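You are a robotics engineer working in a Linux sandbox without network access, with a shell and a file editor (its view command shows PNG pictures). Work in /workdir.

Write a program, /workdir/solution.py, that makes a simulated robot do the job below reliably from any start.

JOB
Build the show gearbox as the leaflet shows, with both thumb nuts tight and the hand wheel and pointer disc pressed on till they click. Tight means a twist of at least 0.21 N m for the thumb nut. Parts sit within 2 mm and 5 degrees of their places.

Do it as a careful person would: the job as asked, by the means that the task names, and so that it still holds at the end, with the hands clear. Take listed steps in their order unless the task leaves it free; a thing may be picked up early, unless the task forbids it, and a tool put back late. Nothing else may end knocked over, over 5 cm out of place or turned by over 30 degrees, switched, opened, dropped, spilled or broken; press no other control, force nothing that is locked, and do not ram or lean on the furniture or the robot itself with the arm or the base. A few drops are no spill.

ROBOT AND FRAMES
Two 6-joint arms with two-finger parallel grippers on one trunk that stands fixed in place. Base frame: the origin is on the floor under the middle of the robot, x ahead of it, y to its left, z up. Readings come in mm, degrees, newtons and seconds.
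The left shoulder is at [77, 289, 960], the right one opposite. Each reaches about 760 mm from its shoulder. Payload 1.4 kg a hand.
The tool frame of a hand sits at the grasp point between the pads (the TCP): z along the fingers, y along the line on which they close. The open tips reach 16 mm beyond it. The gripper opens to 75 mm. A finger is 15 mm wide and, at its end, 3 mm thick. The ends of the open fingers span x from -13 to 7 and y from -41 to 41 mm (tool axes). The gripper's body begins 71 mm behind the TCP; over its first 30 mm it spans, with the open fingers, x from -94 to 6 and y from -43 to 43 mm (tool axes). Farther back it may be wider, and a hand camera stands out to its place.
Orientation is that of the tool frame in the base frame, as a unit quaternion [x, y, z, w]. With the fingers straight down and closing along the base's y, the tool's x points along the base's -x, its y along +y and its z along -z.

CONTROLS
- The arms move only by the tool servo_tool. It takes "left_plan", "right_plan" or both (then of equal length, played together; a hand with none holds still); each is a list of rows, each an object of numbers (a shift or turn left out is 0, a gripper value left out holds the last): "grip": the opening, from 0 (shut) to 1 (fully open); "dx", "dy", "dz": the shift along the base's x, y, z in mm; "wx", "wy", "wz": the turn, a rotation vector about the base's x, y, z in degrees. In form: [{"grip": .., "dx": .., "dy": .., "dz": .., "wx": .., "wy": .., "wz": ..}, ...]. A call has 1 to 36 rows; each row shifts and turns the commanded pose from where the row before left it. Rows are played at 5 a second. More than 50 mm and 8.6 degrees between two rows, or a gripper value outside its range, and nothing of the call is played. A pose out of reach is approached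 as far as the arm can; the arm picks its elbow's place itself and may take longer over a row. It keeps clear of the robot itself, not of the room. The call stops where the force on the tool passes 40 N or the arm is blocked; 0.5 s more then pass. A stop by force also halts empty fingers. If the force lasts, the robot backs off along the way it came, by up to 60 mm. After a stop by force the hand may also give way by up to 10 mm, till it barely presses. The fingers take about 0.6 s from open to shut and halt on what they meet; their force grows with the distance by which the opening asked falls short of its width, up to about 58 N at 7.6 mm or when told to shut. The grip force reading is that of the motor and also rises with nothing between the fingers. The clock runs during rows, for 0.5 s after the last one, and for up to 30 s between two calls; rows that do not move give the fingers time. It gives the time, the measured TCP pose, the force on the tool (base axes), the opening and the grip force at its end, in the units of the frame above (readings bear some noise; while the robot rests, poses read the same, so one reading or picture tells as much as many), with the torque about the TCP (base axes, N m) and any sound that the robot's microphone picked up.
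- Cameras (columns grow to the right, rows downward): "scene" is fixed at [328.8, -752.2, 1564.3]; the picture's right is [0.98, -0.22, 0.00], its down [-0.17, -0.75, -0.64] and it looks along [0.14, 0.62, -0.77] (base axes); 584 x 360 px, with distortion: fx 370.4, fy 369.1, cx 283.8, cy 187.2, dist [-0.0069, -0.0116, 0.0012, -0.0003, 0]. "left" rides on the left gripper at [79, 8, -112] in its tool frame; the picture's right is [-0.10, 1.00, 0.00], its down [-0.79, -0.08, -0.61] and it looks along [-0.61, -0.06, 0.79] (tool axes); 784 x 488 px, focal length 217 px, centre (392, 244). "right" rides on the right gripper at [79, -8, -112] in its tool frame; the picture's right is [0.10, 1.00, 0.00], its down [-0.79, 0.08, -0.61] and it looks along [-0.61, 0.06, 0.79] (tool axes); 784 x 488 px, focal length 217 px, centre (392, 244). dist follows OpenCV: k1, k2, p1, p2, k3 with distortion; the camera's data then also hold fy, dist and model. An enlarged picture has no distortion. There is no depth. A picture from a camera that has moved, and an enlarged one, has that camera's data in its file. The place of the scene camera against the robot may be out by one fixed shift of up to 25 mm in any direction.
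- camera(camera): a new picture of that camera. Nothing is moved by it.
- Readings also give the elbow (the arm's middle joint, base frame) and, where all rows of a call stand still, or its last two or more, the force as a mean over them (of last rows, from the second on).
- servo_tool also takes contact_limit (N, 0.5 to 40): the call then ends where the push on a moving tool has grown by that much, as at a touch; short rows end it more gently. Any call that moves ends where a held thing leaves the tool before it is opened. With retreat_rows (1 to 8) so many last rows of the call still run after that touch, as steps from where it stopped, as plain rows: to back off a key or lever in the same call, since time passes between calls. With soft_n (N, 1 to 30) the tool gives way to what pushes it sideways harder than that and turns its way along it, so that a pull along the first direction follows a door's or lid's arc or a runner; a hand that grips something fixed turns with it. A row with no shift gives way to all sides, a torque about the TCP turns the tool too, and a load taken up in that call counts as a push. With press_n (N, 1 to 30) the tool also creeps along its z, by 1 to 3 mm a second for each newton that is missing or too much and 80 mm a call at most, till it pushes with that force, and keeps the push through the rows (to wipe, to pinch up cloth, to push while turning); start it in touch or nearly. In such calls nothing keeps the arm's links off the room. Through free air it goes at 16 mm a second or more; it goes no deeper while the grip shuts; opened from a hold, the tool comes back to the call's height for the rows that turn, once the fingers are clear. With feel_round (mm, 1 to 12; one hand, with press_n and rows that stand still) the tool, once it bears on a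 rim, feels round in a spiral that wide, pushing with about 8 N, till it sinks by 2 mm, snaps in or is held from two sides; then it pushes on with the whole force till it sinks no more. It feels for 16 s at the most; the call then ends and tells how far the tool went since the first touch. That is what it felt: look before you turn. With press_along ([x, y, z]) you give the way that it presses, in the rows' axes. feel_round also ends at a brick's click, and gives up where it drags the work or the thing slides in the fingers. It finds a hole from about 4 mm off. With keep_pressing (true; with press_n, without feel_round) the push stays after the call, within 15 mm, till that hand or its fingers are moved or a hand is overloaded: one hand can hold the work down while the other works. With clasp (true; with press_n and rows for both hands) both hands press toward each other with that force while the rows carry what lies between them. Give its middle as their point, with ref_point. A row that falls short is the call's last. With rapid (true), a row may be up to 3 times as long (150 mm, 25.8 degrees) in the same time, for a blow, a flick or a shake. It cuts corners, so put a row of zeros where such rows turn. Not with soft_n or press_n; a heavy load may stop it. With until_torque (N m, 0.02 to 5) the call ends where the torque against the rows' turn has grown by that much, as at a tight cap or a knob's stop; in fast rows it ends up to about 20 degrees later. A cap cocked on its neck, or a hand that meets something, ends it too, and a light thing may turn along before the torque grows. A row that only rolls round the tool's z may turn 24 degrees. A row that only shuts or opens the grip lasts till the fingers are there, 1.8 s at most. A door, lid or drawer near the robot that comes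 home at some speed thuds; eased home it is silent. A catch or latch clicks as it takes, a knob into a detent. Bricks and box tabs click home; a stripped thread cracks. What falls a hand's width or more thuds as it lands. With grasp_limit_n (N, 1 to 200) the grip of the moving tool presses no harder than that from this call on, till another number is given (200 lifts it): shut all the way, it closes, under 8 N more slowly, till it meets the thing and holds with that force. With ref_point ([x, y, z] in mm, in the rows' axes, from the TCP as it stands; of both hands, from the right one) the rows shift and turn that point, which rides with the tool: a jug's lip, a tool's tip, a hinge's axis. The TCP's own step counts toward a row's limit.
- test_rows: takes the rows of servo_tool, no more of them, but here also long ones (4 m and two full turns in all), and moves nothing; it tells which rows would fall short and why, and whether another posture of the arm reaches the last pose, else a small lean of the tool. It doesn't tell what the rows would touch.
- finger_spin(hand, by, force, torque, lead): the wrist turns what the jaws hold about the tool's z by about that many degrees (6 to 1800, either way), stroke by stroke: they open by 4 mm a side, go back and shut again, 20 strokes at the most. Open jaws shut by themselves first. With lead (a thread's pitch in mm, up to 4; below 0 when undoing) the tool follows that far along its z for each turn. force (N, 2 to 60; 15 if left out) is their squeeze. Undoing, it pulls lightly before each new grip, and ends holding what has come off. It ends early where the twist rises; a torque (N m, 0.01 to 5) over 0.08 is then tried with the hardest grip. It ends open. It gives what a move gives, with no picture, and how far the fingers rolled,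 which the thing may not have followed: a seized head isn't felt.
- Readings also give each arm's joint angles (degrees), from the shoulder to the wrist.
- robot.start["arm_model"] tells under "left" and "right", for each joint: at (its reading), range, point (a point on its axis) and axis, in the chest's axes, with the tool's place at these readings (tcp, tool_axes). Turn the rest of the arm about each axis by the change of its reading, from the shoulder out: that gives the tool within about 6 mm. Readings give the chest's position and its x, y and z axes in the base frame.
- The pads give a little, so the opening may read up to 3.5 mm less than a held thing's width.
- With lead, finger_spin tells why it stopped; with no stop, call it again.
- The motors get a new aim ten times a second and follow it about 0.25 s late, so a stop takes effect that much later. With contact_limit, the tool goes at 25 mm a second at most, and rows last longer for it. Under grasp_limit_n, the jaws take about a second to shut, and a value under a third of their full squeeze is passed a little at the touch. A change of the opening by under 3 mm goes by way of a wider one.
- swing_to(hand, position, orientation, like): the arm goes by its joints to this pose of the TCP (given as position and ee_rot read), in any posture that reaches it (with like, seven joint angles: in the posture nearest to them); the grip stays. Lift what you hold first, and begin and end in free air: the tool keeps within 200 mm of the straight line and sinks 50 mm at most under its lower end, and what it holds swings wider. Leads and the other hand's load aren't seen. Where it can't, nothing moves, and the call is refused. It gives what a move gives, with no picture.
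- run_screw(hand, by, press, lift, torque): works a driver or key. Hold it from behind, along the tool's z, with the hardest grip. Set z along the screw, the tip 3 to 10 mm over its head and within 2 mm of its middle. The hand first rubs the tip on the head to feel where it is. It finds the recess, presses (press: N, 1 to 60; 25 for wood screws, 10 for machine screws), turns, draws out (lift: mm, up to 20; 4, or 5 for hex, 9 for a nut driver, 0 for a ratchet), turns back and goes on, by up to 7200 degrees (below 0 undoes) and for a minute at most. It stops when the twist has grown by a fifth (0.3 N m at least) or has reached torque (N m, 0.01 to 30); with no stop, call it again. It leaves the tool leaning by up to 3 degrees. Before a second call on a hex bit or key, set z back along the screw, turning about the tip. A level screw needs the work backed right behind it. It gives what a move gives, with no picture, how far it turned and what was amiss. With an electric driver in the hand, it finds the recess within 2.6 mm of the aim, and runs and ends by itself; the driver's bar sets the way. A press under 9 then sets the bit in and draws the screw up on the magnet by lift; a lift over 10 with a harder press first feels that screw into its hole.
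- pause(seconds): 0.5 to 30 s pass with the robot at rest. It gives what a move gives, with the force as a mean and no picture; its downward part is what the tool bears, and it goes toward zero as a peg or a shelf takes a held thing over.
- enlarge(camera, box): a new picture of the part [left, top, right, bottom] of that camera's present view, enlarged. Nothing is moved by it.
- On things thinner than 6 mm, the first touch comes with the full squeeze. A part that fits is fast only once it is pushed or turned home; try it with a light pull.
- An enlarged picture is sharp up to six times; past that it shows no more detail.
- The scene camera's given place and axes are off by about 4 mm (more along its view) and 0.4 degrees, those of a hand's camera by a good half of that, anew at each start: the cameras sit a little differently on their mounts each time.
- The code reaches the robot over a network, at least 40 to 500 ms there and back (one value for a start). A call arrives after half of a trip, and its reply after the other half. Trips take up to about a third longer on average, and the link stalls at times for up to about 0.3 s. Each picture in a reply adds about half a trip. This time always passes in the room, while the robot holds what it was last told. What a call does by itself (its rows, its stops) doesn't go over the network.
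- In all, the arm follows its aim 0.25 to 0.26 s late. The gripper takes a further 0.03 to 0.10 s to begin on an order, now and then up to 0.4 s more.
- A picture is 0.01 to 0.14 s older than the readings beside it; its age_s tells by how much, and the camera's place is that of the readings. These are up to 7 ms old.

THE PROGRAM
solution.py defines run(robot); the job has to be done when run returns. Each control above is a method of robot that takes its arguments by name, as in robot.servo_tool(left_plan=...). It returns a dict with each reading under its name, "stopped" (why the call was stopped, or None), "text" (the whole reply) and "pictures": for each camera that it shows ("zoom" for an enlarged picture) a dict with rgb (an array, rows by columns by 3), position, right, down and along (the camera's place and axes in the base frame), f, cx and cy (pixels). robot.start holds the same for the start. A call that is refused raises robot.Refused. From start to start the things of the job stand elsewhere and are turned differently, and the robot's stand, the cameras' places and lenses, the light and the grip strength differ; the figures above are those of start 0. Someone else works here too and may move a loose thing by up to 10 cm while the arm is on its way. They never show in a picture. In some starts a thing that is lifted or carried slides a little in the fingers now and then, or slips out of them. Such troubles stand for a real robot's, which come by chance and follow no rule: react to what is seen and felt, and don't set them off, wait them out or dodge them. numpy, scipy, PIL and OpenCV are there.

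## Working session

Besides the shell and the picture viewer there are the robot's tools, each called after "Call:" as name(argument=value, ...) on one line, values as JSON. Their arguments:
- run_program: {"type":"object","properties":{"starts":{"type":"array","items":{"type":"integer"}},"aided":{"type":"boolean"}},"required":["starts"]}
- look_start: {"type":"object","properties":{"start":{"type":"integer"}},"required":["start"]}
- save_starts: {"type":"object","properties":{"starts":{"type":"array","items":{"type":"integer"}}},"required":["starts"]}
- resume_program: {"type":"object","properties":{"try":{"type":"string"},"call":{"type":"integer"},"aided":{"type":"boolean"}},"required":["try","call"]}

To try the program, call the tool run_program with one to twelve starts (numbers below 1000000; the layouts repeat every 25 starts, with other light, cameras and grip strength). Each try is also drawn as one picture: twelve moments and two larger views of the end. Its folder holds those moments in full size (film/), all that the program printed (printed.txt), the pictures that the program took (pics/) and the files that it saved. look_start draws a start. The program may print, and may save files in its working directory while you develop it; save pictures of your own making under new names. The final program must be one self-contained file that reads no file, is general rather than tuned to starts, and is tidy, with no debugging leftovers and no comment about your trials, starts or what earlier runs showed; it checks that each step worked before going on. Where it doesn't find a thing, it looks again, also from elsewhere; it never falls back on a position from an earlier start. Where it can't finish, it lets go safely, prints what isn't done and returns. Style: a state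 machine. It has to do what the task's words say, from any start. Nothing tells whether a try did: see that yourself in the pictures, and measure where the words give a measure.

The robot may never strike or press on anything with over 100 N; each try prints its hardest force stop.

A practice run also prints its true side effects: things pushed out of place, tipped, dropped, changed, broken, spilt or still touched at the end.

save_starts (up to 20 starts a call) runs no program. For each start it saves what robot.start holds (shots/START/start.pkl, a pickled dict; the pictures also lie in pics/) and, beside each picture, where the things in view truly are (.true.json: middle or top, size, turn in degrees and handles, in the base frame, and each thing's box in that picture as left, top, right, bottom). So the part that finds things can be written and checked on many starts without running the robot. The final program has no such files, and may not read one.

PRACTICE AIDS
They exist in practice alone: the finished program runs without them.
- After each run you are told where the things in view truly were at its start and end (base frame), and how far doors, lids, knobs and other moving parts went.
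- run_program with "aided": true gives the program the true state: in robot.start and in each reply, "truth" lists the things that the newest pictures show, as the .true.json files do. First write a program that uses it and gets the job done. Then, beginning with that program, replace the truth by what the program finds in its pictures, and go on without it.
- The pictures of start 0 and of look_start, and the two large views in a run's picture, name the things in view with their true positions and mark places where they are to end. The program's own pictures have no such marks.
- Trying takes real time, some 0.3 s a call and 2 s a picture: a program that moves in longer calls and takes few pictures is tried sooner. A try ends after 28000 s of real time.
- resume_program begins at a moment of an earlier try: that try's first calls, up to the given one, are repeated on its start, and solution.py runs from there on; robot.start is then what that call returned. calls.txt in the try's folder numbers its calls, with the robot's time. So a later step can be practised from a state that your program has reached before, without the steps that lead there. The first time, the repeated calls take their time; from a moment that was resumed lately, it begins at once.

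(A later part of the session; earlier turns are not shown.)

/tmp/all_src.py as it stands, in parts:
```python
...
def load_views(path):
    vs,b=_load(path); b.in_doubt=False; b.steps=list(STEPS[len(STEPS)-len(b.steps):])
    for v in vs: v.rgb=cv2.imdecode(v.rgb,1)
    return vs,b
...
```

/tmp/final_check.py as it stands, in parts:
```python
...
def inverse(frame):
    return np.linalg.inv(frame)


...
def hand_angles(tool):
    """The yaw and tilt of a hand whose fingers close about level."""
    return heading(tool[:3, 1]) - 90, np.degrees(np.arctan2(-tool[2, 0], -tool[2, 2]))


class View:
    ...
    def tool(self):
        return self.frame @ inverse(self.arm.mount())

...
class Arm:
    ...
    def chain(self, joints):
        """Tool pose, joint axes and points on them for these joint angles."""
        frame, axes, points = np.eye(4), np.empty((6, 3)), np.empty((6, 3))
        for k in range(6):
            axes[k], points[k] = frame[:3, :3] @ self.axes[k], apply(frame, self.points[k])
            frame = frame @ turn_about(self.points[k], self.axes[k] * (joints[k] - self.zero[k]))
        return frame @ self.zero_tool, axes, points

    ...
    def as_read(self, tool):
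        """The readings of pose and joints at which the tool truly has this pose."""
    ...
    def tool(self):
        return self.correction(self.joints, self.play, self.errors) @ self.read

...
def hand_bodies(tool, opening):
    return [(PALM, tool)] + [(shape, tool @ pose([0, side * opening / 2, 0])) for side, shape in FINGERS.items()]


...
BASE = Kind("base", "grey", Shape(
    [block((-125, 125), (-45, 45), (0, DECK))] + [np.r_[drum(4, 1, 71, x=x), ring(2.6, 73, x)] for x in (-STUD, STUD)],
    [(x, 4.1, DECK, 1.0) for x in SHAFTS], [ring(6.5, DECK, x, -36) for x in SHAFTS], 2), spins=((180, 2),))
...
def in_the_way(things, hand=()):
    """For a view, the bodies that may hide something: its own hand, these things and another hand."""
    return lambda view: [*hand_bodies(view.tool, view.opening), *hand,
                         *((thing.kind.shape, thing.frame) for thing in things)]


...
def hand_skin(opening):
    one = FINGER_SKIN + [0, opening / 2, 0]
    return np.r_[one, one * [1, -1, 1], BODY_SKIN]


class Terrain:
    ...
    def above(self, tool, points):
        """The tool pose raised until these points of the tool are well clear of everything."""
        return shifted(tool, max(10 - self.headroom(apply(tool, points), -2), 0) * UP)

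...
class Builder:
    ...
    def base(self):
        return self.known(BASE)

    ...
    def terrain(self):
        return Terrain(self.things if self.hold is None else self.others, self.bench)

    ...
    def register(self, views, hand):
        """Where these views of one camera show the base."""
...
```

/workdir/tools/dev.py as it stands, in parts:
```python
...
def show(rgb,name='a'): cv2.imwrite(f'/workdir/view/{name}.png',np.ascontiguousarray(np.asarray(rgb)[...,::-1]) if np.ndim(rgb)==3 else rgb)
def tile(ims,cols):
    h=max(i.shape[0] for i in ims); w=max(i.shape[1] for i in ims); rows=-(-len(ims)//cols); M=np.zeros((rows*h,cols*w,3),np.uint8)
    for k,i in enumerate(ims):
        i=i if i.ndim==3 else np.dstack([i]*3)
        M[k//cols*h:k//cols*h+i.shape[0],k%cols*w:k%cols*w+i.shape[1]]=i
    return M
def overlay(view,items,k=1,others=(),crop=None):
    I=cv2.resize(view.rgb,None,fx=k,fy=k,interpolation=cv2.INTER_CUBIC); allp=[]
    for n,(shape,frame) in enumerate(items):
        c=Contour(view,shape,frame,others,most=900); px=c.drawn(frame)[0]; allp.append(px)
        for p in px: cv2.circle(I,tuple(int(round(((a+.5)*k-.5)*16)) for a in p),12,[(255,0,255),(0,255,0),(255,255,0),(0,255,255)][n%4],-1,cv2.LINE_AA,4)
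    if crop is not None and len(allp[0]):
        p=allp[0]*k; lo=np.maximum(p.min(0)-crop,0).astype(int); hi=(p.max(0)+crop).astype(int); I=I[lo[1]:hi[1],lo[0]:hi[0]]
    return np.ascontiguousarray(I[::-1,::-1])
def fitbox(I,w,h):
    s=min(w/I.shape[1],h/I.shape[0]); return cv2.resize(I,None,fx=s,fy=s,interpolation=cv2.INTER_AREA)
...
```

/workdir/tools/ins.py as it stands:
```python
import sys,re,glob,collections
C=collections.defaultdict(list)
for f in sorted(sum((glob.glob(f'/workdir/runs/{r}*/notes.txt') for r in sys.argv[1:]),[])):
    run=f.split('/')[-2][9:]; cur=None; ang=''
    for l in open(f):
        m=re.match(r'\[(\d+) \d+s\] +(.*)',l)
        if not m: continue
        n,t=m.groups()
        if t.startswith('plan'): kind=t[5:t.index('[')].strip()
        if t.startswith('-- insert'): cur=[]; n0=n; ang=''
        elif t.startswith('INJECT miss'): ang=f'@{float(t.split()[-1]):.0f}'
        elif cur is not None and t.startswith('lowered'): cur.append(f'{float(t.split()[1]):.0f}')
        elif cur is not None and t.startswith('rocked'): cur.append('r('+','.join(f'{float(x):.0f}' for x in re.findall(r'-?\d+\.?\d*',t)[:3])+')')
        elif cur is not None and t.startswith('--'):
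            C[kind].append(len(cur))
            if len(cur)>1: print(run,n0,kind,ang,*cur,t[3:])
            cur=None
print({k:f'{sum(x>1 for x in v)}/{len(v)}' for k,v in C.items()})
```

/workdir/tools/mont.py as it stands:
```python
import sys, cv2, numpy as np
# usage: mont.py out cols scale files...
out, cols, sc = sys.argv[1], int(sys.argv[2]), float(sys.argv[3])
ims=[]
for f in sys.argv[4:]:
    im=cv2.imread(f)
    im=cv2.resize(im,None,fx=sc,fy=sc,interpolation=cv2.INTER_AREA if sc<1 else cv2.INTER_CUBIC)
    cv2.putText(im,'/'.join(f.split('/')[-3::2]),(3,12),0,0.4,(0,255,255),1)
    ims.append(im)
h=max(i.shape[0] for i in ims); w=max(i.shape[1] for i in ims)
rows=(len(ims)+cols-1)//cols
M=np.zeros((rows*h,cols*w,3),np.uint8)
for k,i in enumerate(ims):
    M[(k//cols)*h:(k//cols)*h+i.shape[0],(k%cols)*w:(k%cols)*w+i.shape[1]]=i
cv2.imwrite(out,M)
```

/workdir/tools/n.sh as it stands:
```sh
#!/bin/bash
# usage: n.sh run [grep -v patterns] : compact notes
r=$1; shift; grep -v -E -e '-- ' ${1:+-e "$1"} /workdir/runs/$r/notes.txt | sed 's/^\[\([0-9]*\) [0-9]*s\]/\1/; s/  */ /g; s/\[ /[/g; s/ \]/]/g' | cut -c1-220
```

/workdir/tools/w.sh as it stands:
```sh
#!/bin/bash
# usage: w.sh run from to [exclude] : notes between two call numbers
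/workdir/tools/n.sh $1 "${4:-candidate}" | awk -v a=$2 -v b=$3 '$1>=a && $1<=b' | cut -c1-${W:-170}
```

```bash
cd /workdir && tools/w.sh 024_start148 60 62 'candidate|stock|found'; echo; tools/w.sh 024_start123 60 150 'candidate|stock|found|register'; python3 tools/mont.py view/a.png 2 1 runs/024_start148/sk0062_hover.jpg runs/024_start148/sk0170_hover.jpg $(ls runs/024_start123/sk*hover.jpg | head -2)
```

```text
60 errors [1.7 0.44 0.32 -3.16 1.96 -0.03 0.04 0.01 0.21 0.44 -6.59 -5.94 1.43 -0.06 -0.95 -0. -0.05 0.02 0.09] [1.9 1.7 0.2] [-0.1 0.77 0.19 2.32 4.59 -1.64 0.04 0.01 0.
60 === step 0
60 plan long spacer [745.97 76.16 752.44] left [-18.06 60.5] [-33.07 60.48] 26.35 ('RELAY', array([470., -40., 740.]), np.float64(8.537736462515939e-07))
62 hover [-1.51 -4.03 0.15 -0.02 -0. 0.03] 0.05
62 SETBACK shaft not where it was

60 errors [1.64 0.19 0.24 -2.93 1.85 -0.41 0.05 0.01 0.19 0.47 -6.24 -6.04 0.54 -0.1 -0.92 -0. 0.08 0.03 -0.18] [0.7 -1.5 -3.9] [-0.15 0.72 0.22 2.35 4.58 -1.66 0.04 0.01
60 === step 0
60 plan long spacer [745.96 76.41 752.46] left [-18.04 60.5] [-48.23 60.49] 25.3 ('RELAY', array([450., -60., 740.]), np.float64(8.537736462515939e-07))
62 hover [-1.4 0.25 -0.93 0. 0.03 0.17] 0.49
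63 home [1.77 1.95 16.93] [0.12 -0.16 0.02] [0.36 -0.01 -0.16] 28.3
64 home [1.02 1.05 11.31] [0.21 0.36 0.02] [-2.1 0.1 -0.2] 28.3
65 home [0.98 0.33 3.73] [0.06 -0.13 0.13] [-3.7 1.3 1.2] 28.3
66 home [0.01 -0.36 -0.47] [-0.02 -0.08 0.07] [-2.7 0.3 1.5] 28.3
67 grasp 14.9 53.1 [1.08 -0.13 -0.07] [-0.36 -0.04 0.11 0.04 -0.06 -0.15]
69 carried 14.9 [-0.93 1.65 0.99] [1.64 -1.95 12.11]
72 in hand [1.7 -1.94 0.37 -0.5 -0.24 -0.13] 0.82 slid [1.7 -1.94 0.37 -0.5 -0.24 -0.13] 0.82
72 home [3.17 -3.51 7.44] [0.82 0.36 -0.03] [-0.93 1.65 0.99] 14.9
73 home [-0.1 -1.2 3.91] [0.07 0.16 0.11] [0.9 0.8 2.] 14.9
74 home [-0.1 -0.33 0.55] [-0.03 0.05 -0.03] [-0.2 0.2 0.7] 14.9
75 down [0.47 -0.25 0.61] [-0.3 0.4 0.5] [-0.23 0.76 -0.84]
76 down [2.83 -2.94 0.24] [-0.2 0.1 1.1] [-2.39 3.56 -5.69]
77 down [3.42 -3.38 0.44] [-1.4 1. 0.7] [-5.83 4.36 -11.31]
78 down [3.79 -3.06 0.13] [-2.2 0.8 0.8] [-7.35 7.29 -16.47]
78 lowered 0.13 0.0
82 === step 0
82 plan input pinion [752.39 -199.01 772.43] right [8.3 55.] [53.91 54.97] 19.82 ('RELAY', array([400., 130., 740.]), np.float64(0.0))
86 hover [1. -0.46 -0.24 -0.07 -0.1 1.7] 0.87
87 home [-2.98 -1.95 26.15] [-0.16 -0.39 2.06] [2.01 0.06 -0.14] 28.3
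88 home [-0.26 0.47 14.65] [-0.13 0.03 0.57] [-7.2 -1.6 1.5] 28.3
89 home [1.65 0.18 7.46] [0.28 0.45 0.16] [-6. -0.9 0.6] 28.3
90 home [-0.76 -0.06 -0.24] [-0.14 -0.05 -0.14] [-5.5 -0.7 0.3] 28.3
91 grasp 14.9 53.1 [2.91 0.62 0.2] [0.21 0.1 -0.19 0.05 0.14 -0.15]
93 carried 14.9 [0.2 0.01 0.89] [1.19 -1.85 13.64]
96 in hand [-0.72 -0.84 -1.68 -0.13 0.26 0.02] 0.76 slid [-0.5 -0.45 -0.98 -0.14 0.2 0.15] 0.85
96 home [0.7 -2.71 7.66] [-0.43 -0.02 0.3] [0.2 0.01 0.89] 14.9
97 home [0.44 -1.22 4.39] [0.07 -0.06 0.27] [-1.1 -1.2 0.6] 14.9
98 home [0.64 -0.24 0.28] [0.02 0.16 0.07] [-0.9 -1.3 0.5] 14.9
99 down [0.76 0.62 0.25] [-1.2 -0.5 0.] [-0.52 -0.11 -0.48]
100 down [2.55 2.41 -0.98] [-1.4 -1. 1.7] [-1.83 -1.73 -4.85]
101 down [4.12 4.17 -1.2] [0.2 -0.8 1.8] [-3.24 -4.73 -10.28]
102 down [3.61 4.71 -1.47] [0.1 -1.4 2.6] [-5.4 -7.11 -15.73]
102 lowered -1.47 0.0
105 === step 0
105 plan blue double gear [721.34 -555.13 751.97] right [-31.09 58.] [-10.81 57.9] 21.54 ('RELAY', array([430., -420., 740.]), np.float64(0.0))
108 hover [-0. -0.29 0.19 -0.15 0.11 0.42] 0.71
109 home [0.29 1.48 22.43] [-0.09 0.59 0.21] [2.76 -1. -0.29] 43.0
110 home [-0.51 1.69 6.21] [-0.28 0.02 0.07] [-10.3 3.8 1.9] 43.0
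111 home [-0.5 0.57 0.88] [-0.3 0.02 0.08] [-3.6 1.4 0.3] 43.0
112 grasp 30.2 53.1 [-3.14 1.09 0.59] [0.7 0.93 -1.04 -0.12 0.04 0.11]
114 carried 30.2 [-1. 0.63 0.08] [2.12 -1.21 16.26]
117 in hand [0.61 -0.33 -0. -0.07 -0.65 -0.16] 0.72 slid [0.61 -0.33 -0. -0.07 -0.65 -0.16] 0.72
117 home [2.23 -1.55 11.26] [-0.02 1.15 0.39] [-1. 0.63 0.08] 30.2
118 home [0.2 -0.11 4.57] [-0.25 0.5 0.09] [-0.5 0. 0.] 30.2
119 home [-0.43 -1.04 0.01] [0.12 0.05 0.15] [-1.2 0. -0.8] 30.2
120 down [-0.65 -0.56 0.1] [-1.5 0.2 1.] [0.19 -0.44 -0.61]
121 down [4.14 -2.38 -0.35] [-0.9 0.8 1.8] [-3.49 1.03 -5.73]
122 down [6.44 -3.34 -0.52] [-1.1 0. 4.7] [-7.95 2.39 -11.16]
122 lowered -0.52 0.0
125 === step 0
125 plan thumb nut [701.73 -140.29 747.01] right [13.98 44.] [12.84 43.85] 7.86 ('RELAY', array([390., -270., 740.]), np.float64(0.0))
128 hover [1.04 0.12 0.53 0.11 0.04 0.5] 0.77
129 home [-5.06 -2.93 10.93] [0.48 -0.72 0.73] [3.93 0.8 -0.88] 40.3
130 home [3.54 0.34 20.43] [-0.28 1.14 0.43] [-1.8 0.6 0.9] 40.3
132 SETBACK shaft the hand doesn't get there
132 === step 0
132 plan thumb nut [702.78 -140.19 747.54] right [3.97 44.] [2.33 43.86] 8.08 ('RELAY', array([390., -270., 740.]), np.float64(0.0))
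134 hover [-0.33 0.11 -0.15 -0.01 -0.01 0.43] 0.73
135 home [0.39 -0.65 24.72] [0.04 0.08 0.3] [-3.97 -1.51 0.36] 40.3
136 home [-0.83 -0.38 8.66] [0.09 0.01 0.25] [-0.4 0.1 0.] 40.3
137 home [3.17 -0.64 6.8] [-0.05 0.59 0.22] [9.3 3. -1.7] 40.3
138 home [-0.42 -1.84 -0.88] [0.03 -0.22 0.25] [8.1 1.3 -1.7] 40.3
139 home [-0.88 -0.46 -3.61] [0. -0.07 0.03] [-1. 0. 1.3] 40.3
140 home [0.77 -0.26 4.96] [0.03 -0.15 0.02] [-9.9 -3.3 2.3] 40.3
141 home [0.06 -0.46 -3.51] [-0. 0.02 -0.07] [2.4 1.1 1.3] 40.3
142 home [-0.81 0.59 -0.84] [0.09 -0.13 -0.11] [5.6 1.9 -0.7] 40.3
143 grasp 26.6 53.0 [1.3 0.02 -0.36] [-0.54 0.21 -0.15 -0. -0.15 -0.]
145 carried 26.6 [-0.3 -0.22 0.61] [-0.39 3.19 13.59]
148 in hand [0.4 -0.07 0.39 -0.41 -0.01 0.03] 0.83 slid [0.4 -0.07 0.39 -0.41 -0.01 0.03] 0.83
148 home [-0.08 3.17 8.97] [0.29 0.41 -0.42] [-0.3 -0.22 0.61] 26.6
149 home [-0.39 1.82 3.51] [0.31 -0.01 -0.18] [0.4 -0.6 3.5] 26.6
150 home [0.19 -0.42 0.83] [0.2 -0.14 0.04] [-1.6 0.7 1.8] 26.6
```

View /workdir/view/a.png

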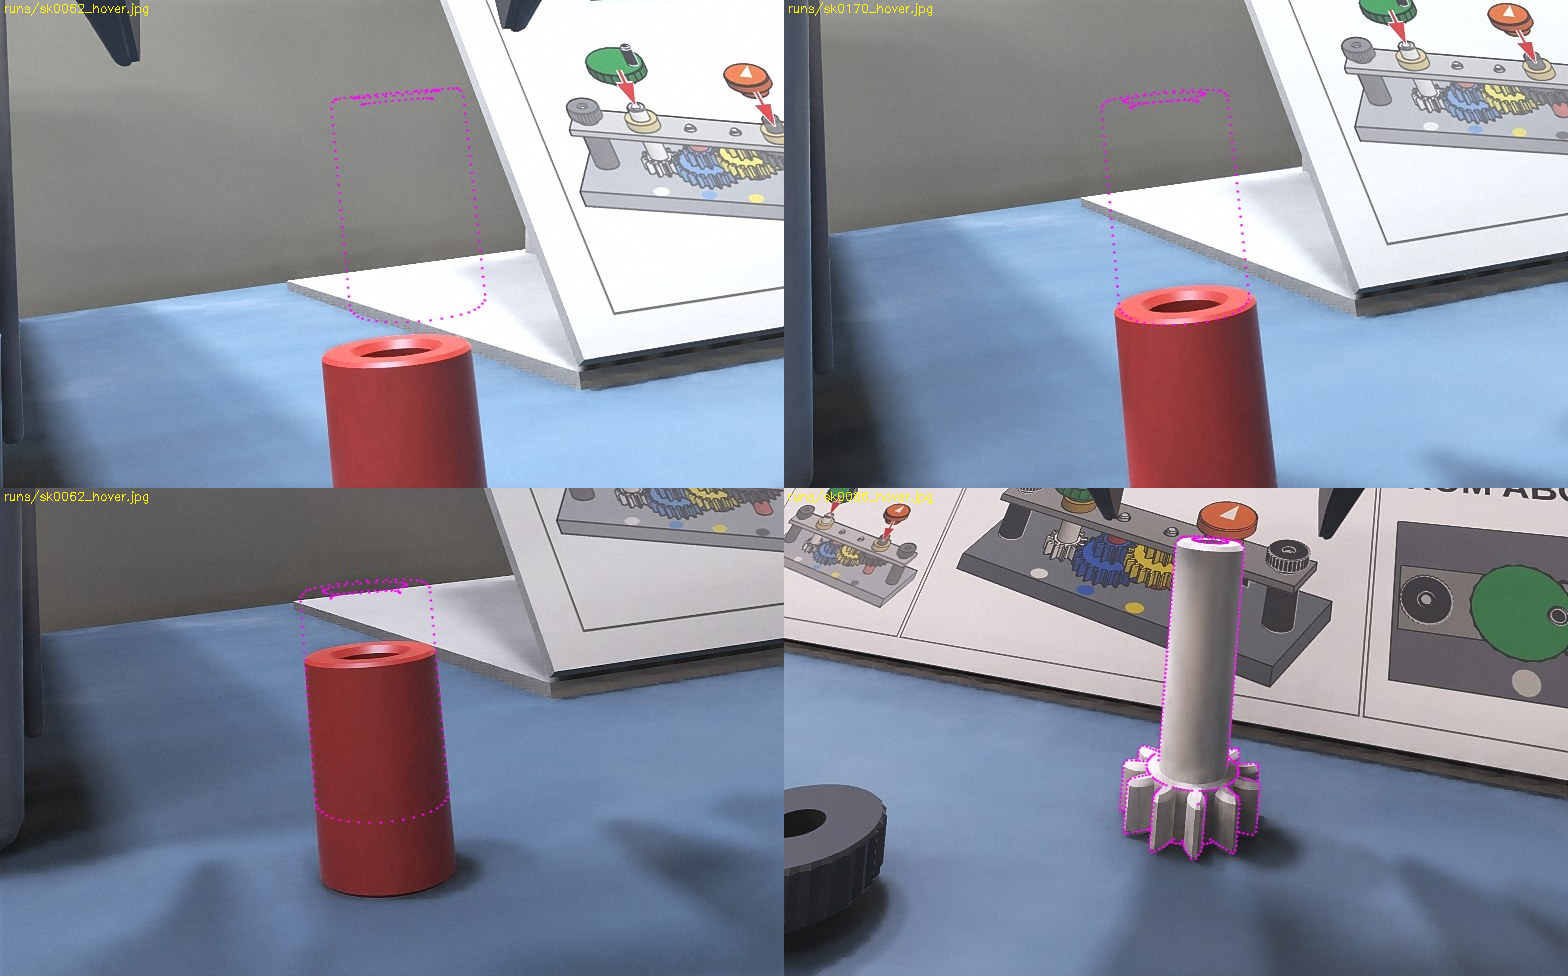

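```bash
cd /workdir && export OMP_NUM_THREADS=1; python3 - <<'EOF'
exec(open('/workdir/tools/dev.py').read())
for f in ['024_start148/sk0062','024_start148/sk0116','024_start148/sk0170','024_start148/sk0224','024_start123/sk0062','024_start123/sk0086','024_start123/sk0108','024_start123/sk0128']:
    (v,),b=load_views(f'runs/{f}_hover.pkl'); a=v.arm
    rt=v.read@inverse(a.read_mount)
    print(f,'joints',v.joints,'read',a.read[:3,3],'pic read',rt[:3,3],'fk',a.chain(v.joints)[0][:3,3],'true',v.tool[:3,3],np.array(hand_angles(v.tool)),'eye',v.eye,a.force)
EOF
cat runs/024_start148/pics/$(ls runs/024_start148/pics | grep zoom | grep json | sed -n 9p); sed -n 58,64p runs/024_start148/calls.txt | cut -c1-200
```

```text
024_start148/sk0062 joints [15.5 87.2 23.7 11.2 87.3 -0.3] read [745.9 101.9 776.8] pic read [746.33 102.21 776.21] fk [745.97 101.75 776.84] true [741.79  81.58 784.  ] [-17.8  60.4] eye [614.57 131.9  768.81] [ 0.   -0.12  0.16]
024_start148/sk0116 joints [15.7 91.1 19.5 14.3 87.3 -0.3] read [737.6 102.  751.4] pic read [737.99 101.94 750.57] fk [737.72 101.48 751.59] true [733.77  81.11 758.03] [-18.11  57.61] eye [606.26 132.24 749.49] [ 0.57  0.13 -0.05]
024_start148/sk0170 joints [15.5 86.2 24.  10.7 87.3 -0.2] read [749.1 100.8 787.8] pic read [749.84 100.91 788.4 ] fk [749.33 100.73 788.31] true [744.95  79.79 796.31] [-17.92  61.69] eye [618.19 130.23 778.02] [ 1.62 -0.25  0.25]
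024_start148/sk0224 joints [15.4 92.1 18.3 15.3 87.3 -0.2] read [736.5 105.6 745.8] pic read [736.65 105.41 745.77] fk [736.35 105.61 745.48] true [732.59  84.62 753.16] [-17.81  56.89] eye [604.71 135.1  746.3 ] [ 1.36 -0.52 -1.01]
024_start123/sk0062 joints [15.6 85.4 25.4 10.7 87.4  0.3] read [747.3 100.5 787.9] pic read [747.33 100.59 787.97] fk [746.71 100.06 787.31] true [742.9   80.2  795.47] [-17.82  61.17] eye [611.91 129.95 780.72] [-0.86  0.32  0.87]
024_start123/sk0086 joints [ 8.  71.1 42.7  8.7 84.9  1.8] read [ 747.5 -187.   835.5] pic read [ 747.8  -186.85  835.42] fk [ 747.43 -187.17  835.74] true [ 742.28 -202.33  820.6 ] [ 7.99 54.11] eye [ 604.05 -228.7   823.11] [-2.26 -0.91 -0.24]
024_start123/sk0108 joints [-19.3  77.8  38.9   2.1  95.1   7.7] read [ 730.2 -544.2  805. ] pic read [ 730.47 -543.84  804.94] fk [ 730.21 -544.3   805.39] true [ 716.65 -549.33  790.05] [-30.67  58.22] eye [ 592.4  -483.66  782.45] [-1.09  0.5   0.39]
024_start123/sk0128 joints [13.8 72.6 44.7 16.8 85.4  1.7] read [ 696.  -128.3  781.6] pic read [ 696.43 -128.16  781.97] fk [ 696.07 -128.78  781.51] true [ 691.02 -144.63  769.3 ] [13.65 42.67] eye [ 559.23 -183.6   799.67] [-0.34  0.11 -0.24]
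{"position": [618.9, 150.8, 768.3], "right": [0.3553, 0.9327, 0.0624], "down": [-0.1133, -0.0233, 0.9933], "along": [0.9279, -0.3601, 0.0974], "f": 1162.6, "cx": 475.1, "cy": 579.2, "age_s": 0.034}58 100.0 s camera
59 100.2 s enlarge
60 106.0 s servo_tool
61 142.0 s servo_tool
62 142.2 s enlarge
63 144.0 s servo_tool
64 149.5 s servo_tool
```

```bash
cd /workdir && export OMP_NUM_THREADS=1; python3 tools/mont.py view/a.png 2 1 runs/024_start148/sk0116_hover.jpg runs/024_start148/sk0224_hover.jpg runs/024_start148/sk0278_hover.jpg runs/024_start148/sk0658_hover.jpg; ls runs/024_start148/film; grep '!' runs/024_start148/notes.txt | head; python3 - <<'EOF'
exec(open('/workdir/tools/dev.py').read())
for n in (62,116,170,224,278,604,658,762,816,920,974):
    (v,),b=load_views(f'runs/024_start148/sk{n:04d}_hover.pkl'); a=v.arm
    goal=b.terrain().above(b.part.frame@inverse(b.plan.hold),hand_skin(46))
    print(n,'joints',v.joints,'read',a.read[:3,3],'strain',a.strain,'goal',goal[:3,3],a.as_read(goal)[0][:3,3],a.as_read(goal)[1],a.reply['left_elbow'])
print(a.reply['text'])
EOF
```

```text
00_0s.png
01_39s.png
02_97s.png
03_185s.png
04_312s.png
05_453s.png
06_702s.png
07_971s.png
08_1228s.png
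09_1439s.png
10_1802s.png
11_2053s.png
62 joints [15.5 87.2 23.7 11.2 87.3 -0.3] read [745.9 101.9 776.8] strain [ 0.09  0.58  3.17 -0.45 -0.11 -0.19] goal [739.71  78.21 779.52] [744.35  98.78 771.74] [15.63 86.43 26.5   9.03 87.2  -0.16] [332.9, 223.8, 973.0]
116 joints [15.7 91.1 19.5 14.3 87.3 -0.3] read [737.6 102.  751.4] strain [ 9.53 -1.71 28.23 -1.41 -2.86  0.08] goal [740.    78.47 779.52] [745.31 100.47 771.79] [15.6  87.55 25.34  9.93 87.29 -0.13] [332.9, 223.0, 955.1]
170 joints [15.5 86.2 24.  10.7 87.3 -0.2] read [749.1 100.8 787.8] strain [-2.27  1.66 -8.48 -0.31  1.15  0.62] goal [740.49  78.94 779.52] [745.78 100.95 771.8 ] [15.56 87.91 24.61 10.3  87.29 -0.14] [333.0, 224.0, 976.9]
224 joints [15.4 92.1 18.3 15.3 87.3 -0.2] read [736.5 105.6 745.8] strain [ 9.24 -2.34 33.78 -1.87 -3.22  0.68] goal [740.58  78.6  779.52] [745.88 100.61 771.8 ] [15.58 88.12 24.16 10.53 87.29 -0.14] [333.9, 225.0, 950.0]
278 joints [15.6 90.4 19.9 14.8 87.5 -0.3] read [737.9 102.8 755.5] strain [ 7.33 -0.76 24.48 -1.91 -3.14  0.8 ] goal [740.12  78.7  779.52] [745.43 100.7  771.79] [15.58 87.61 25.23  9.98 87.29 -0.13] [333.1, 223.0, 958.0]
604 joints [15.2 88.9 21.8 12.9 87.2 -0.2] read [742.5 105.8 764.5] strain [ 2.53 -2.61 16.23 -1.7  -1.74  0.66] goal [740.03  78.67 779.52] [744.76  99.63 771.74] [15.55 86.51 26.2   9.16 87.27 -0.04] [334.1, 225.1, 964.8]
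658 joints [15.7 85.1 26.6  8.8 87.8 -0.2] read [748.9 100.2 787.1] strain [-4.14  1.09 -7.29 -1.24  1.02  0.61] goal [740.01  78.54 779.52] [745.32 100.53 771.79] [15.6  87.55 25.35  9.92 87.29 -0.13] [332.8, 224.1, 982.1]
762 joints [15.4 87.5 23.2 12.3 87.2 -0.3] read [743.9 103.1 774. ] strain [ 2.55 -0.27  5.63 -1.82 -0.64  1.05] goal [740.57  79.02 779.52] [745.35  99.99 771.72] [15.54 86.83 25.8   9.3  87.29 -0.06] [334.1, 224.9, 972.2]
816 joints [15.6 85.9 25.3 10.5 87.6 -0.2] read [746.5 101.4 782.5] strain [-0.57  1.1  -2.92 -1.87  0.32  0.92] goal [740.09  78.94 779.52] [744.86  99.89 771.71] [15.59 86.25 26.86  8.8  87.25 -0.13] [333.0, 224.2, 978.9]
920 joints [15.7 92.4 16.8 16.  87.5 -0.5] read [737.4 102.2 750.1] strain [ 8.59 -1.15 28.79 -3.2  -2.73  1.5 ] goal [740.89  79.21 779.52] [746.17 101.23 771.8 ] [15.53 88.25 23.91 10.66 87.29 -0.14] [333.0, 223.1, 949.0]
974 joints [15.4 92.  16.3 16.  87.1  0. ] read [741.3 103.7 759.2] strain [ 5.49 -2.83 18.74 -2.71 -2.11  1.75] goal [740.52  78.63 779.52] [745.31  99.31 771.19] [15.63 80.65 38.23  3.13 87.49  0.01] [334.2, 225.0, 951.1]
time: 2045.8
left_position: [741.3, 103.7, 759.2]
left_ee_rot: [0.131, 0.874, -0.086, 0.46]
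left_contact_force: [1.9, -0.4, -1.7]
left_mean force: [0.88, -0.29, -0.58]
left_torque: [0.04, 0.08, 0.02]
left_opening: 46.2
left_grasp_force: 0.0
left_joint angles: [15.4, 92.0, 0.0, 16.3, 16.0, 87.1, 0.0]
left_elbow: [334.2, 225.0, 951.1]
right_position: [282.2, -436.8, 950.5]
right_ee_rot: [0.141, 0.987, 0.017, 0.074]
right_contact_force: [-0.7, 0.7, -0.1]
right_mean force: [-0.41, 0.56, -0.41]
right_torque: [0.02, 0.03, 0.0]
right_opening: 7.4
right_grasp_force: 0.1
right_joint angles: [-32.4, 0.7, 0.0, 109.7, 62.6, 84.7, -15.9]
right_elbow: [79.9, -313.0, 1224.1]
left joints allow a turn about the tool's z of: [120.0, -120.0]
chest position: [-0.0, -0.1, 960.2]
chest axes: [[1.0, 0.0, 0.0], [0.0, 1.0, 0.0], [0.0, 0.0, 1.0]]
```

View /workdir/view/a.png

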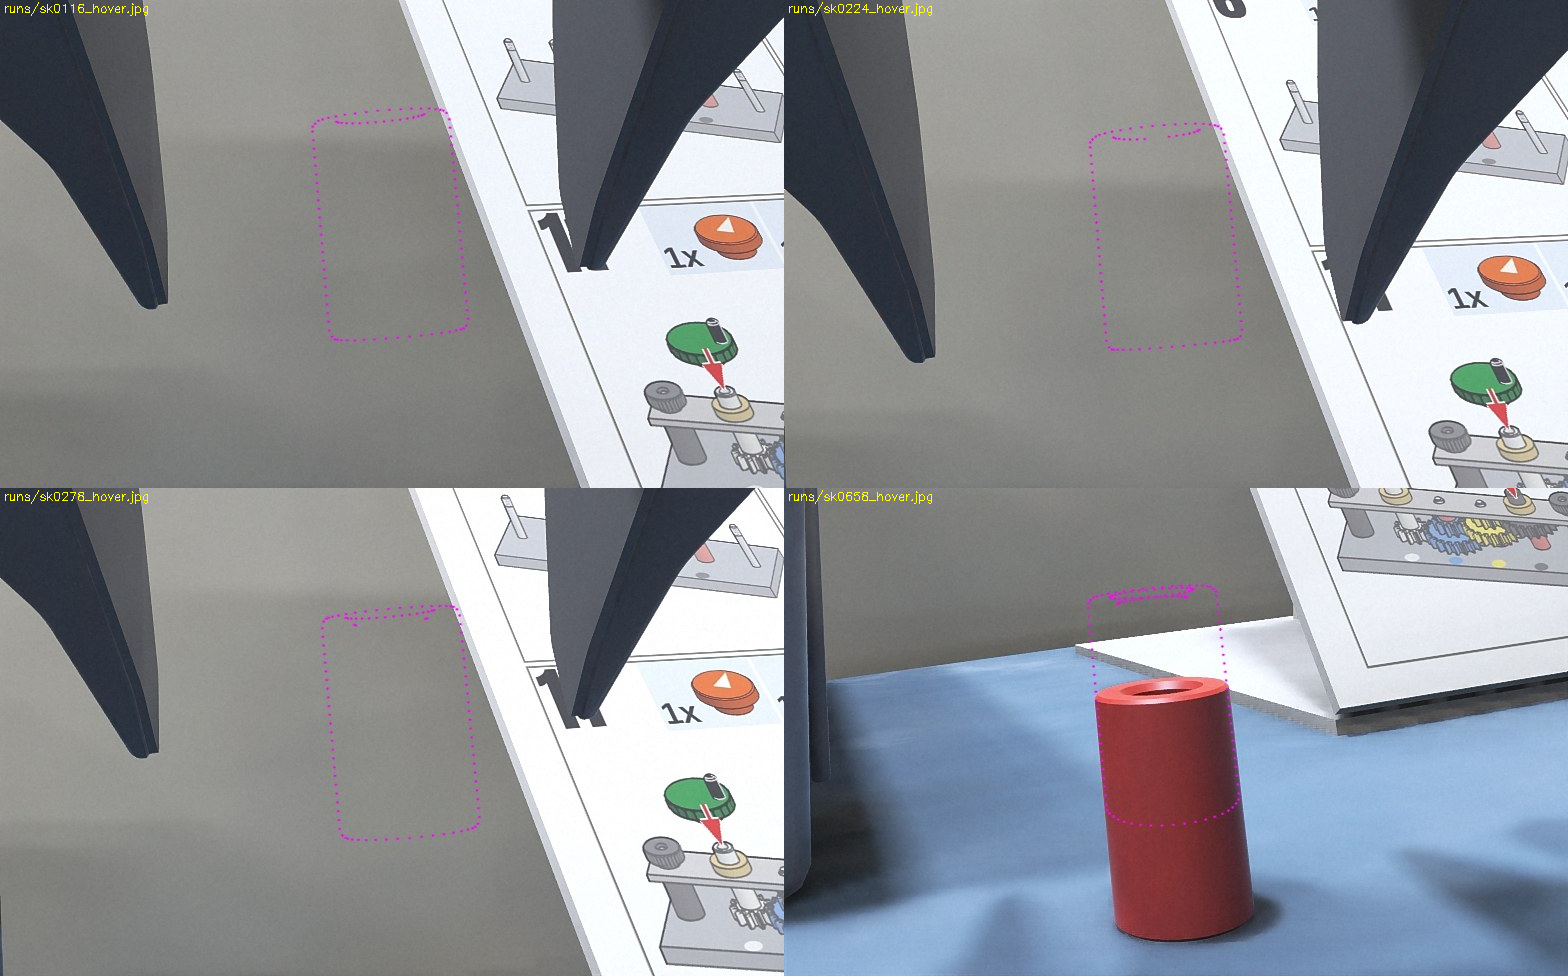

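```bash
cd /workdir; grep -n "SETBACK" runs/024_start{121,125,134,124}/notes.txt; python3 tools/ins.py 024 | cut -c1-400; a=$(grep -m1 "plan bridge" runs/024_start121/notes.txt | sed 's/^\[\([0-9]*\).*/\1/'); tools/w.sh 024_start121 $a $((a+75))
```

```text
runs/024_start121/notes.txt:554:[492 1632s] SETBACK bridge plate it doesn't go in
runs/024_start121/notes.txt:568:[503 1684s] SETBACK bridge plate it doesn't go in
runs/024_start121/notes.txt:637:[565 2098s] SETBACK bridge plate it doesn't go in
runs/024_start125/notes.txt:682:[592 1815s] SETBACK hand wheel the hand doesn't get there
runs/024_start134/notes.txt:159:[158 704s] SETBACK shaft it doesn't go in
runs/024_start124/notes.txt:210:[198 684s] SETBACK long spacer not where it was
121 445 bridge plate  19 19 19 20 23 align
121 506 bridge plate  9 9 10 10 10 10 10 10 10 10 align
121 568 bridge plate  5 -1 release
121 633 bush  13 -1 release
123 650 bush  4 -0 release
124 516 bush  4 4 -1 release
124 552 bush  4 4 -1 release
124 619 thumb nut  3 -2 release
125 155 shaft  11 -1 release
130 469 bush  14 -0 release
134 187 short spacer  28 26 -1 release
138 150 shaft  9 -1 release
138 414 pillar  57 -1 release
138 508 bush  5 5 0 release
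148 437 shaft  10 -1 release
20 132 shaft  9 -0 release
20 162 shaft  9 -1 release
{'shaft': '5/41', 'short spacer': '1/19', 'long spacer': '0/9', 'input pinion': '0/9', 'blue double gear': '0/9', 'yellow double gear': '0/9', 'output gear': '0/9', 'pillar': '1/18', 'bridge plate': '3/12', 'bush': '6/18', 'thumb nut': '1/18', 'hand wheel': '0/9', 'pointer disc': '0/9'}
431 register right [-0.23 -1.3 0.29] [-0.02 0.04 -0.11] 0.91
431 register left [-0.15 1.08 -1.49] [-0.02 0.08 -0.13] 0.77
431 verify [-0.2 -0.22 0.09 -0.08 -0.11 0.51] 0.92
431 === step 13
431 plan bridge plate [241.65 -281.34 755.18] left [-88.22 44.] [-89.67 43.93] 9.22 
435 hover [0.41 0.18 -0.26 0.04 -0.03 -0.08] 0.88
436 home [0.93 1.13 21.59] [0.09 0.04 -0.64] [0.66 -1.92 -0.28] 48.6
437 home [0.66 0.42 7.96] [-0.24 -0.11 -0.27] [-1.1 3. 0.7] 48.6
438 home [0.67 -1.36 5.57] [0.23 0.07 -0.12] [-0.4 4.4 1.5] 48.6
439 home [0.1 -0.62 0.46] [0.23 0.07 -0.12] [1.8 -1.4 0.9] 48.6
440 grasp 35.3 52.8 [-1.32 2.75 1.15] [-1.39 -0.08 -0.34 -0.36 -0.12 -0.14]
442 carried 35.3 [-4.06 4.72 -0.62] [-2.08 0.22 34.44]
445 register left [-4.42 -0.02 -0.26] [-0.01 0. 0.09] 1.0
445 register right [4.61 0.57 0.49] [-0.08 -0.09 -0.06] 0.63
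445 in hand [0.08 0.34 -0.3 0.06 -0.13 -0.18] 0.6 slid [0.08 0.34 -0.3 0.06 -0.13 -0.18] 0.6
445 home [2.41 0.58 11.9] [-0.04 0.2 0.06] [-4.06 4.72 -0.62] 35.3
446 home [2.45 -0.77 6.41] [0.26 0.02 -0.1] [6. -7.2 -1.3] 35.3
447 home [1.3 0.78 -1.59] [-0.07 -0.31 -0.04] [0.3 -1.4 -1.4] 35.3
448 home [1.62 -0.2 -1.01] [0.22 -0.02 -0.03] [7.9 -9.3 -2.7] 35.3
449 home [-0.04 -0.47 -1.77] [0.23 -0.01 -0.03] [2.4 -2.1 -1.5] 35.3
450 down [0.04 -0.89 19.62] [0.8 0.2 0.1] [-0.07 0.65 -4.37]
451 down [0.34 -0.81 19.31] [-2.2 2.4 0.6] [-0.37 1.18 -9.34]
452 down [0.89 -1.67 19.45] [0.5 0.9 1.8] [-1.01 2.34 -14.72]
452 lowered 19.45 19.0
454 home [0.19 -2.1 14.32] [0.22 0.16 0.09] [-1.4 2.3 -1.1] 35.3
455 home [1.54 -1.42 4.93] [0.35 0.38 0.16] [6.6 -7.5 -1.] 35.3
456 home [0.34 -1.56 3.13] [0.48 0.51 0.18] [-6.5 8.1 -0.8] 35.3
457 home [-0.81 0.46 -0.25] [-0.1 -0.1 -0.23] [-0.4 0.6 -1.] 35.3
458 home [-0.87 0.56 -1.63] [-0.3 -0.05 0.04] [-3.6 3.6 -2.] 35.3
459 home [0.15 -1. -2.43] [0.26 0.18 0.16] [-3.6 3.8 -0.5] 35.3
460 home [-0.7 1.41 -0.03] [-0.33 -0.22 -0.07] [-5.5 6.5 -1.2] 35.3
461 home [-0.25 -0.7 -0.18] [-0.01 0.14 0.13] [-2.7 1.3 -1.1] 35.3
462 down [0.06 -2.51 19.42] [3.6 -3.8 2.9] [-1.54 1.15 -2.26]
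463 down [1.62 -1.69 19.96] [4.8 -6.8 2.5] [-3.18 1.93 -8.76]
464 down [0.78 -2.74 19.24] [0.9 -1.4 2.2] [-3.57 4.03 -13.56]
464 lowered 19.24 19.0
466 home [-0.14 -1.42 7.] [0.19 -0.38 0.18] [-3.7 4.4 -1.8] 35.3
467 home [-0.1 -0.38 0.62] [0.14 -0.29 0.12] [1.5 -1.6 -1.2] 35.3
468 down [2.27 -1.61 20.37] [2.4 -3.3 0.4] [-0.19 1.87 -2.46]
469 down [1.76 -1.85 20.09] [-0.2 0. 0.1] [-1.47 2.51 -7.56]
470 down [2.28 -2.26 19.7] [-1.4 2.9 0.1] [-2.4 4.02 -12.71]
471 down [3.94 -3.13 19.12] [-3.3 5.9 0.6] [-3.89 6.9 -17.66]
471 lowered 19.12 19.0
473 home [5.44 -5.03 12.49] [1.02 0.96 -0.18] [4.6 -6.6 -1.] 35.3
474 home [2.35 0.29 2.59] [0.08 0.16 -0.04] [-6.4 6.9 -1.6] 35.3
475 home [0.21 -0.52 0.01] [0.08 0.27 0.15] [3.1 -4.1 -1.7] 35.3
476 down [0.29 -0.71 21.9] [4.8 -3.8 -1.] [-0.83 1.42 -4.55]
477 down [0.08 -2.64 19.45] [-5.5 6.9 -0.8] [-1.51 4.06 -7.63]
478 down [0.07 -2.95 19.66] [2.5 -2.9 1.6] [-3.71 5.47 -13.34]
478 lowered 19.66 19.0
480 home [1.69 -1.58 11.36] [0.95 0.53 -0.14] [-3.5 4.8 -1.9] 35.3
481 home [1.68 -0.72 7.88] [0.54 0.36 -0.03] [0.3 -1.7 -1.3] 35.3
482 home [1.57 -1.31 7.29] [0.62 0.31 -0.17] [0.9 0.2 -0.5] 35.3
483 home [0.61 -0.63 3.95] [0.22 0.16 0.01] [6.7 -7.3 0.4] 35.3
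484 home [0.61 -0.56 2.28] [0.26 0.33 0.02] [-5.6 6.5 0.9] 35.3
485 home [0.22 -0.87 2.5] [0.26 0.14 -0.02] [-2.8 2.9 -0.4] 35.3
486 home [0.69 -1.18 2.29] [0.31 0.28 0.13] [-2. 2.4 1.1] 35.3
487 home [1.16 -1.86 2.82] [0.46 0.41 -0.05] [3.1 -4. 3.] 35.3
488 down [0.81 -2.53 24.72] [-3.9 4.5 1.6] [-0.97 0.86 -4.23]
489 down [0.83 -3.13 23.84] [-3.5 4.3 2.6] [-1.87 2.31 -8.46]
490 down [1.12 -3.21 23.27] [-1.7 2.5 4.2] [-3.2 3.83 -13.71]
490 lowered 23.27 19.0
492 SETBACK bridge plate it doesn't go in
495 register left [-0.44 -0.05 0.27] [0.07 -0.04 -1.07] 0.91
495 register right [5.02 1.02 0.17] [-0.22 -0.07 0.98] 0.6
495 in hand [-0.11 -0.85 1.75 0.18 0.11 -0.3] 0.24 slid [0.01 0.34 -0.18 2.53 -0.12 -0.15] 0.55
495 home [-0.58 -0.17 3.78] [-2.9 -0.34 -1.12] [1.94 -2.26 -1.2] 35.3
496 home [0.88 -1.25 3.02] [-0.77 0.41 -0.4] [4. -5.2 2.2] 35.3
497 home [0.93 -2.15 4.54] [0.23 0.45 -0.13] [3.7 -4.1 1.1] 35.3
498 home [-0.16 -2.4 3.76] [0.7 0.27 0.13] [-2.4 2.9 1.8] 35.3
499 home [0. -1.11 3.38] [0.55 0.16 0.12] [-2. 3.3 1.3] 35.3
500 down [1.1 -2.13 25.69] [-0.6 1.4 2.5] [-0.99 1.59 -5.41]
501 down [1.98 -2.9 24.97] [-2.1 2.6 3.3] [-2.42 3.77 -10.21]
501 lowered 24.97 19.0
503 SETBACK bridge plate it doesn't go in
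506 register left [5.98 -0.06 0.59] [-0.05 -0.07 -0.29] 0.88
506 register right [-0.85 1.1 -0.52] [-0.15 0.03 1.27] 0.62
506 in hand [0.14 0.24 -0.3 0.7 -0.53 -0.05] 0.53 slid [-0.78 -0.5 0.7 2.08 -0.53 -0.43] 0.62
506 home [-5.51 -1.22 4.79] [-1.75 0.36 0.08] [1.52 -1.83 -1.16] 35.3
```

```bash
cd /workdir && export OMP_NUM_THREADS=1; tools/w.sh 024_start121 506 600 'home|down'; cat tools/replay.py; python3 - <<'EOF'
exec(open('/workdir/tools/dev.py').read())
vs,b=load_views('runs/024_start121/in0445.pkl')
hand=hand_bodies(vs[1].tool,b.arm.opening); hid=in_the_way([t for t in b.things if t is not b.base],hand)
near=b.register(vs[:2],hand); print(near.evidence)
show(tile([overlay(v,[(BASE.shape,b.base.frame),(BASE.shape,near.frame)],1,hid(v)) for v in vs]+[fitbox(overlay(vs[0],[(BASE.shape,b.base.frame),(BASE.shape,near.frame)],3,hid(vs[0]),crop=30),784,488)],2))
EOF
```

```text
506 register left [5.98 -0.06 0.59] [-0.05 -0.07 -0.29] 0.88
506 register right [-0.85 1.1 -0.52] [-0.15 0.03 1.27] 0.62
506 in hand [0.14 0.24 -0.3 0.7 -0.53 -0.05] 0.53 slid [-0.78 -0.5 0.7 2.08 -0.53 -0.43] 0.62
517 lowered 9.35 19.0
518 wiggled [-0.09 -1.76 9.42] [-3.1 5.2 4.4] [-1.62 -2.54 -8.94]
518 lowered 9.42 19.0
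524 lowered 10.19 19.0
525 wiggled [0.47 -0.39 9.74] [-2.2 2.8 1.4] [-1.68 -0.65 -8.66]
526 lowered 10.09 19.0
535 lowered 10.2 19.0
536 wiggled [0.09 -1.2 10.01] [-2.7 3.6 2.1] [0.96 0.8 -14.3]
536 lowered 10.01 19.0
547 lowered 10.3 19.0
548 wiggled [-0.71 -0.65 10.38] [-2.1 3.2 1.5] [-0.64 2.61 -15.63]
548 lowered 10.38 19.0
562 lowered 10.18 19.0
563 wiggled [0.21 -1.74 10.1] [-2.9 4.7 2.6] [0.07 0.97 -14.1]
563 lowered 10.1 19.0
565 SETBACK bridge plate it doesn't go in
568 register left [-0.38 1.1 -0.1] [-0.03 -0.03 0.66] 0.83
568 register right [-0.48 0.07 -0.54] [-0.08 0.07 0.66] 0.61
568 in hand [-1.02 -1.52 -1.51 0.2 -0.04 0.35] 0.18 slid [-0.3 1.1 -1.02 5.71 0.49 -0.59] 0.81
582 lowered 5.36 19.0
583 wiggled [0.17 -0.04 0.84] [2.8 -1.5 -1.] [-0.2 -1.43 -7.45]
585 lowered -0.87 19.0
591 register left [0.06 -0.02 -0.73] [0.02 0.05 0.5] 0.99
591 register right [-0.43 0.08 0.01] [-0.09 0.03 0.16] 0.64
591 verify [0.53 -0.19 -0.02 -0. -0.15 0.31] 0.93
591 === step 14
591 plan bush [564.63 -348.43 746.61] right [-5.5 20.] [24.3 20.07] 2.69 
595 hover [0.09 -0.11 0.05 -0.05 -0.12 0.22] 0.92
"""replay align/verify offline: replay.py glob"""
exec(open('/workdir/tools/dev.py').read())
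keep_views=lambda *a:None
def sketch(name,views,items,hiding): 
    global last; last=(views,items,hiding)
L=[]; note=lambda *a:L.append(a)
for f in sorted(sum((glob.glob('/workdir/runs/'+g) for g in sys.argv[1:]),[])):
    vs,b=load_views(f); L.clear()
    if len(vs)==2:
        vs[1].frame=vs[1].arm.camera_frame(vs[1],vs[1].arm.errors); vs=[vs[0]]+vs
    Arm.look=lambda s,*a,**k: vs.pop(0)
    (b.align if b.hold is not None else b.verify)()
    print(f[-25:-4].split('start')[-1],b.part.kind.name[:6],*(re.sub(' +',' ',' '.join(str(round(x,2) if isinstance(x,float) else x) for x in (l[2:3]+l[4:] if l[0]=='register' else l[1:])))+' |' for l in L))
show(np.hstack([overlay(v,last[1],1,last[2](v)) for v in last[0]]))
register left [-4.42 -0.02 -0.26] [-0.01  0.    0.09] 0.9996896938142183
15.120064466389024
```

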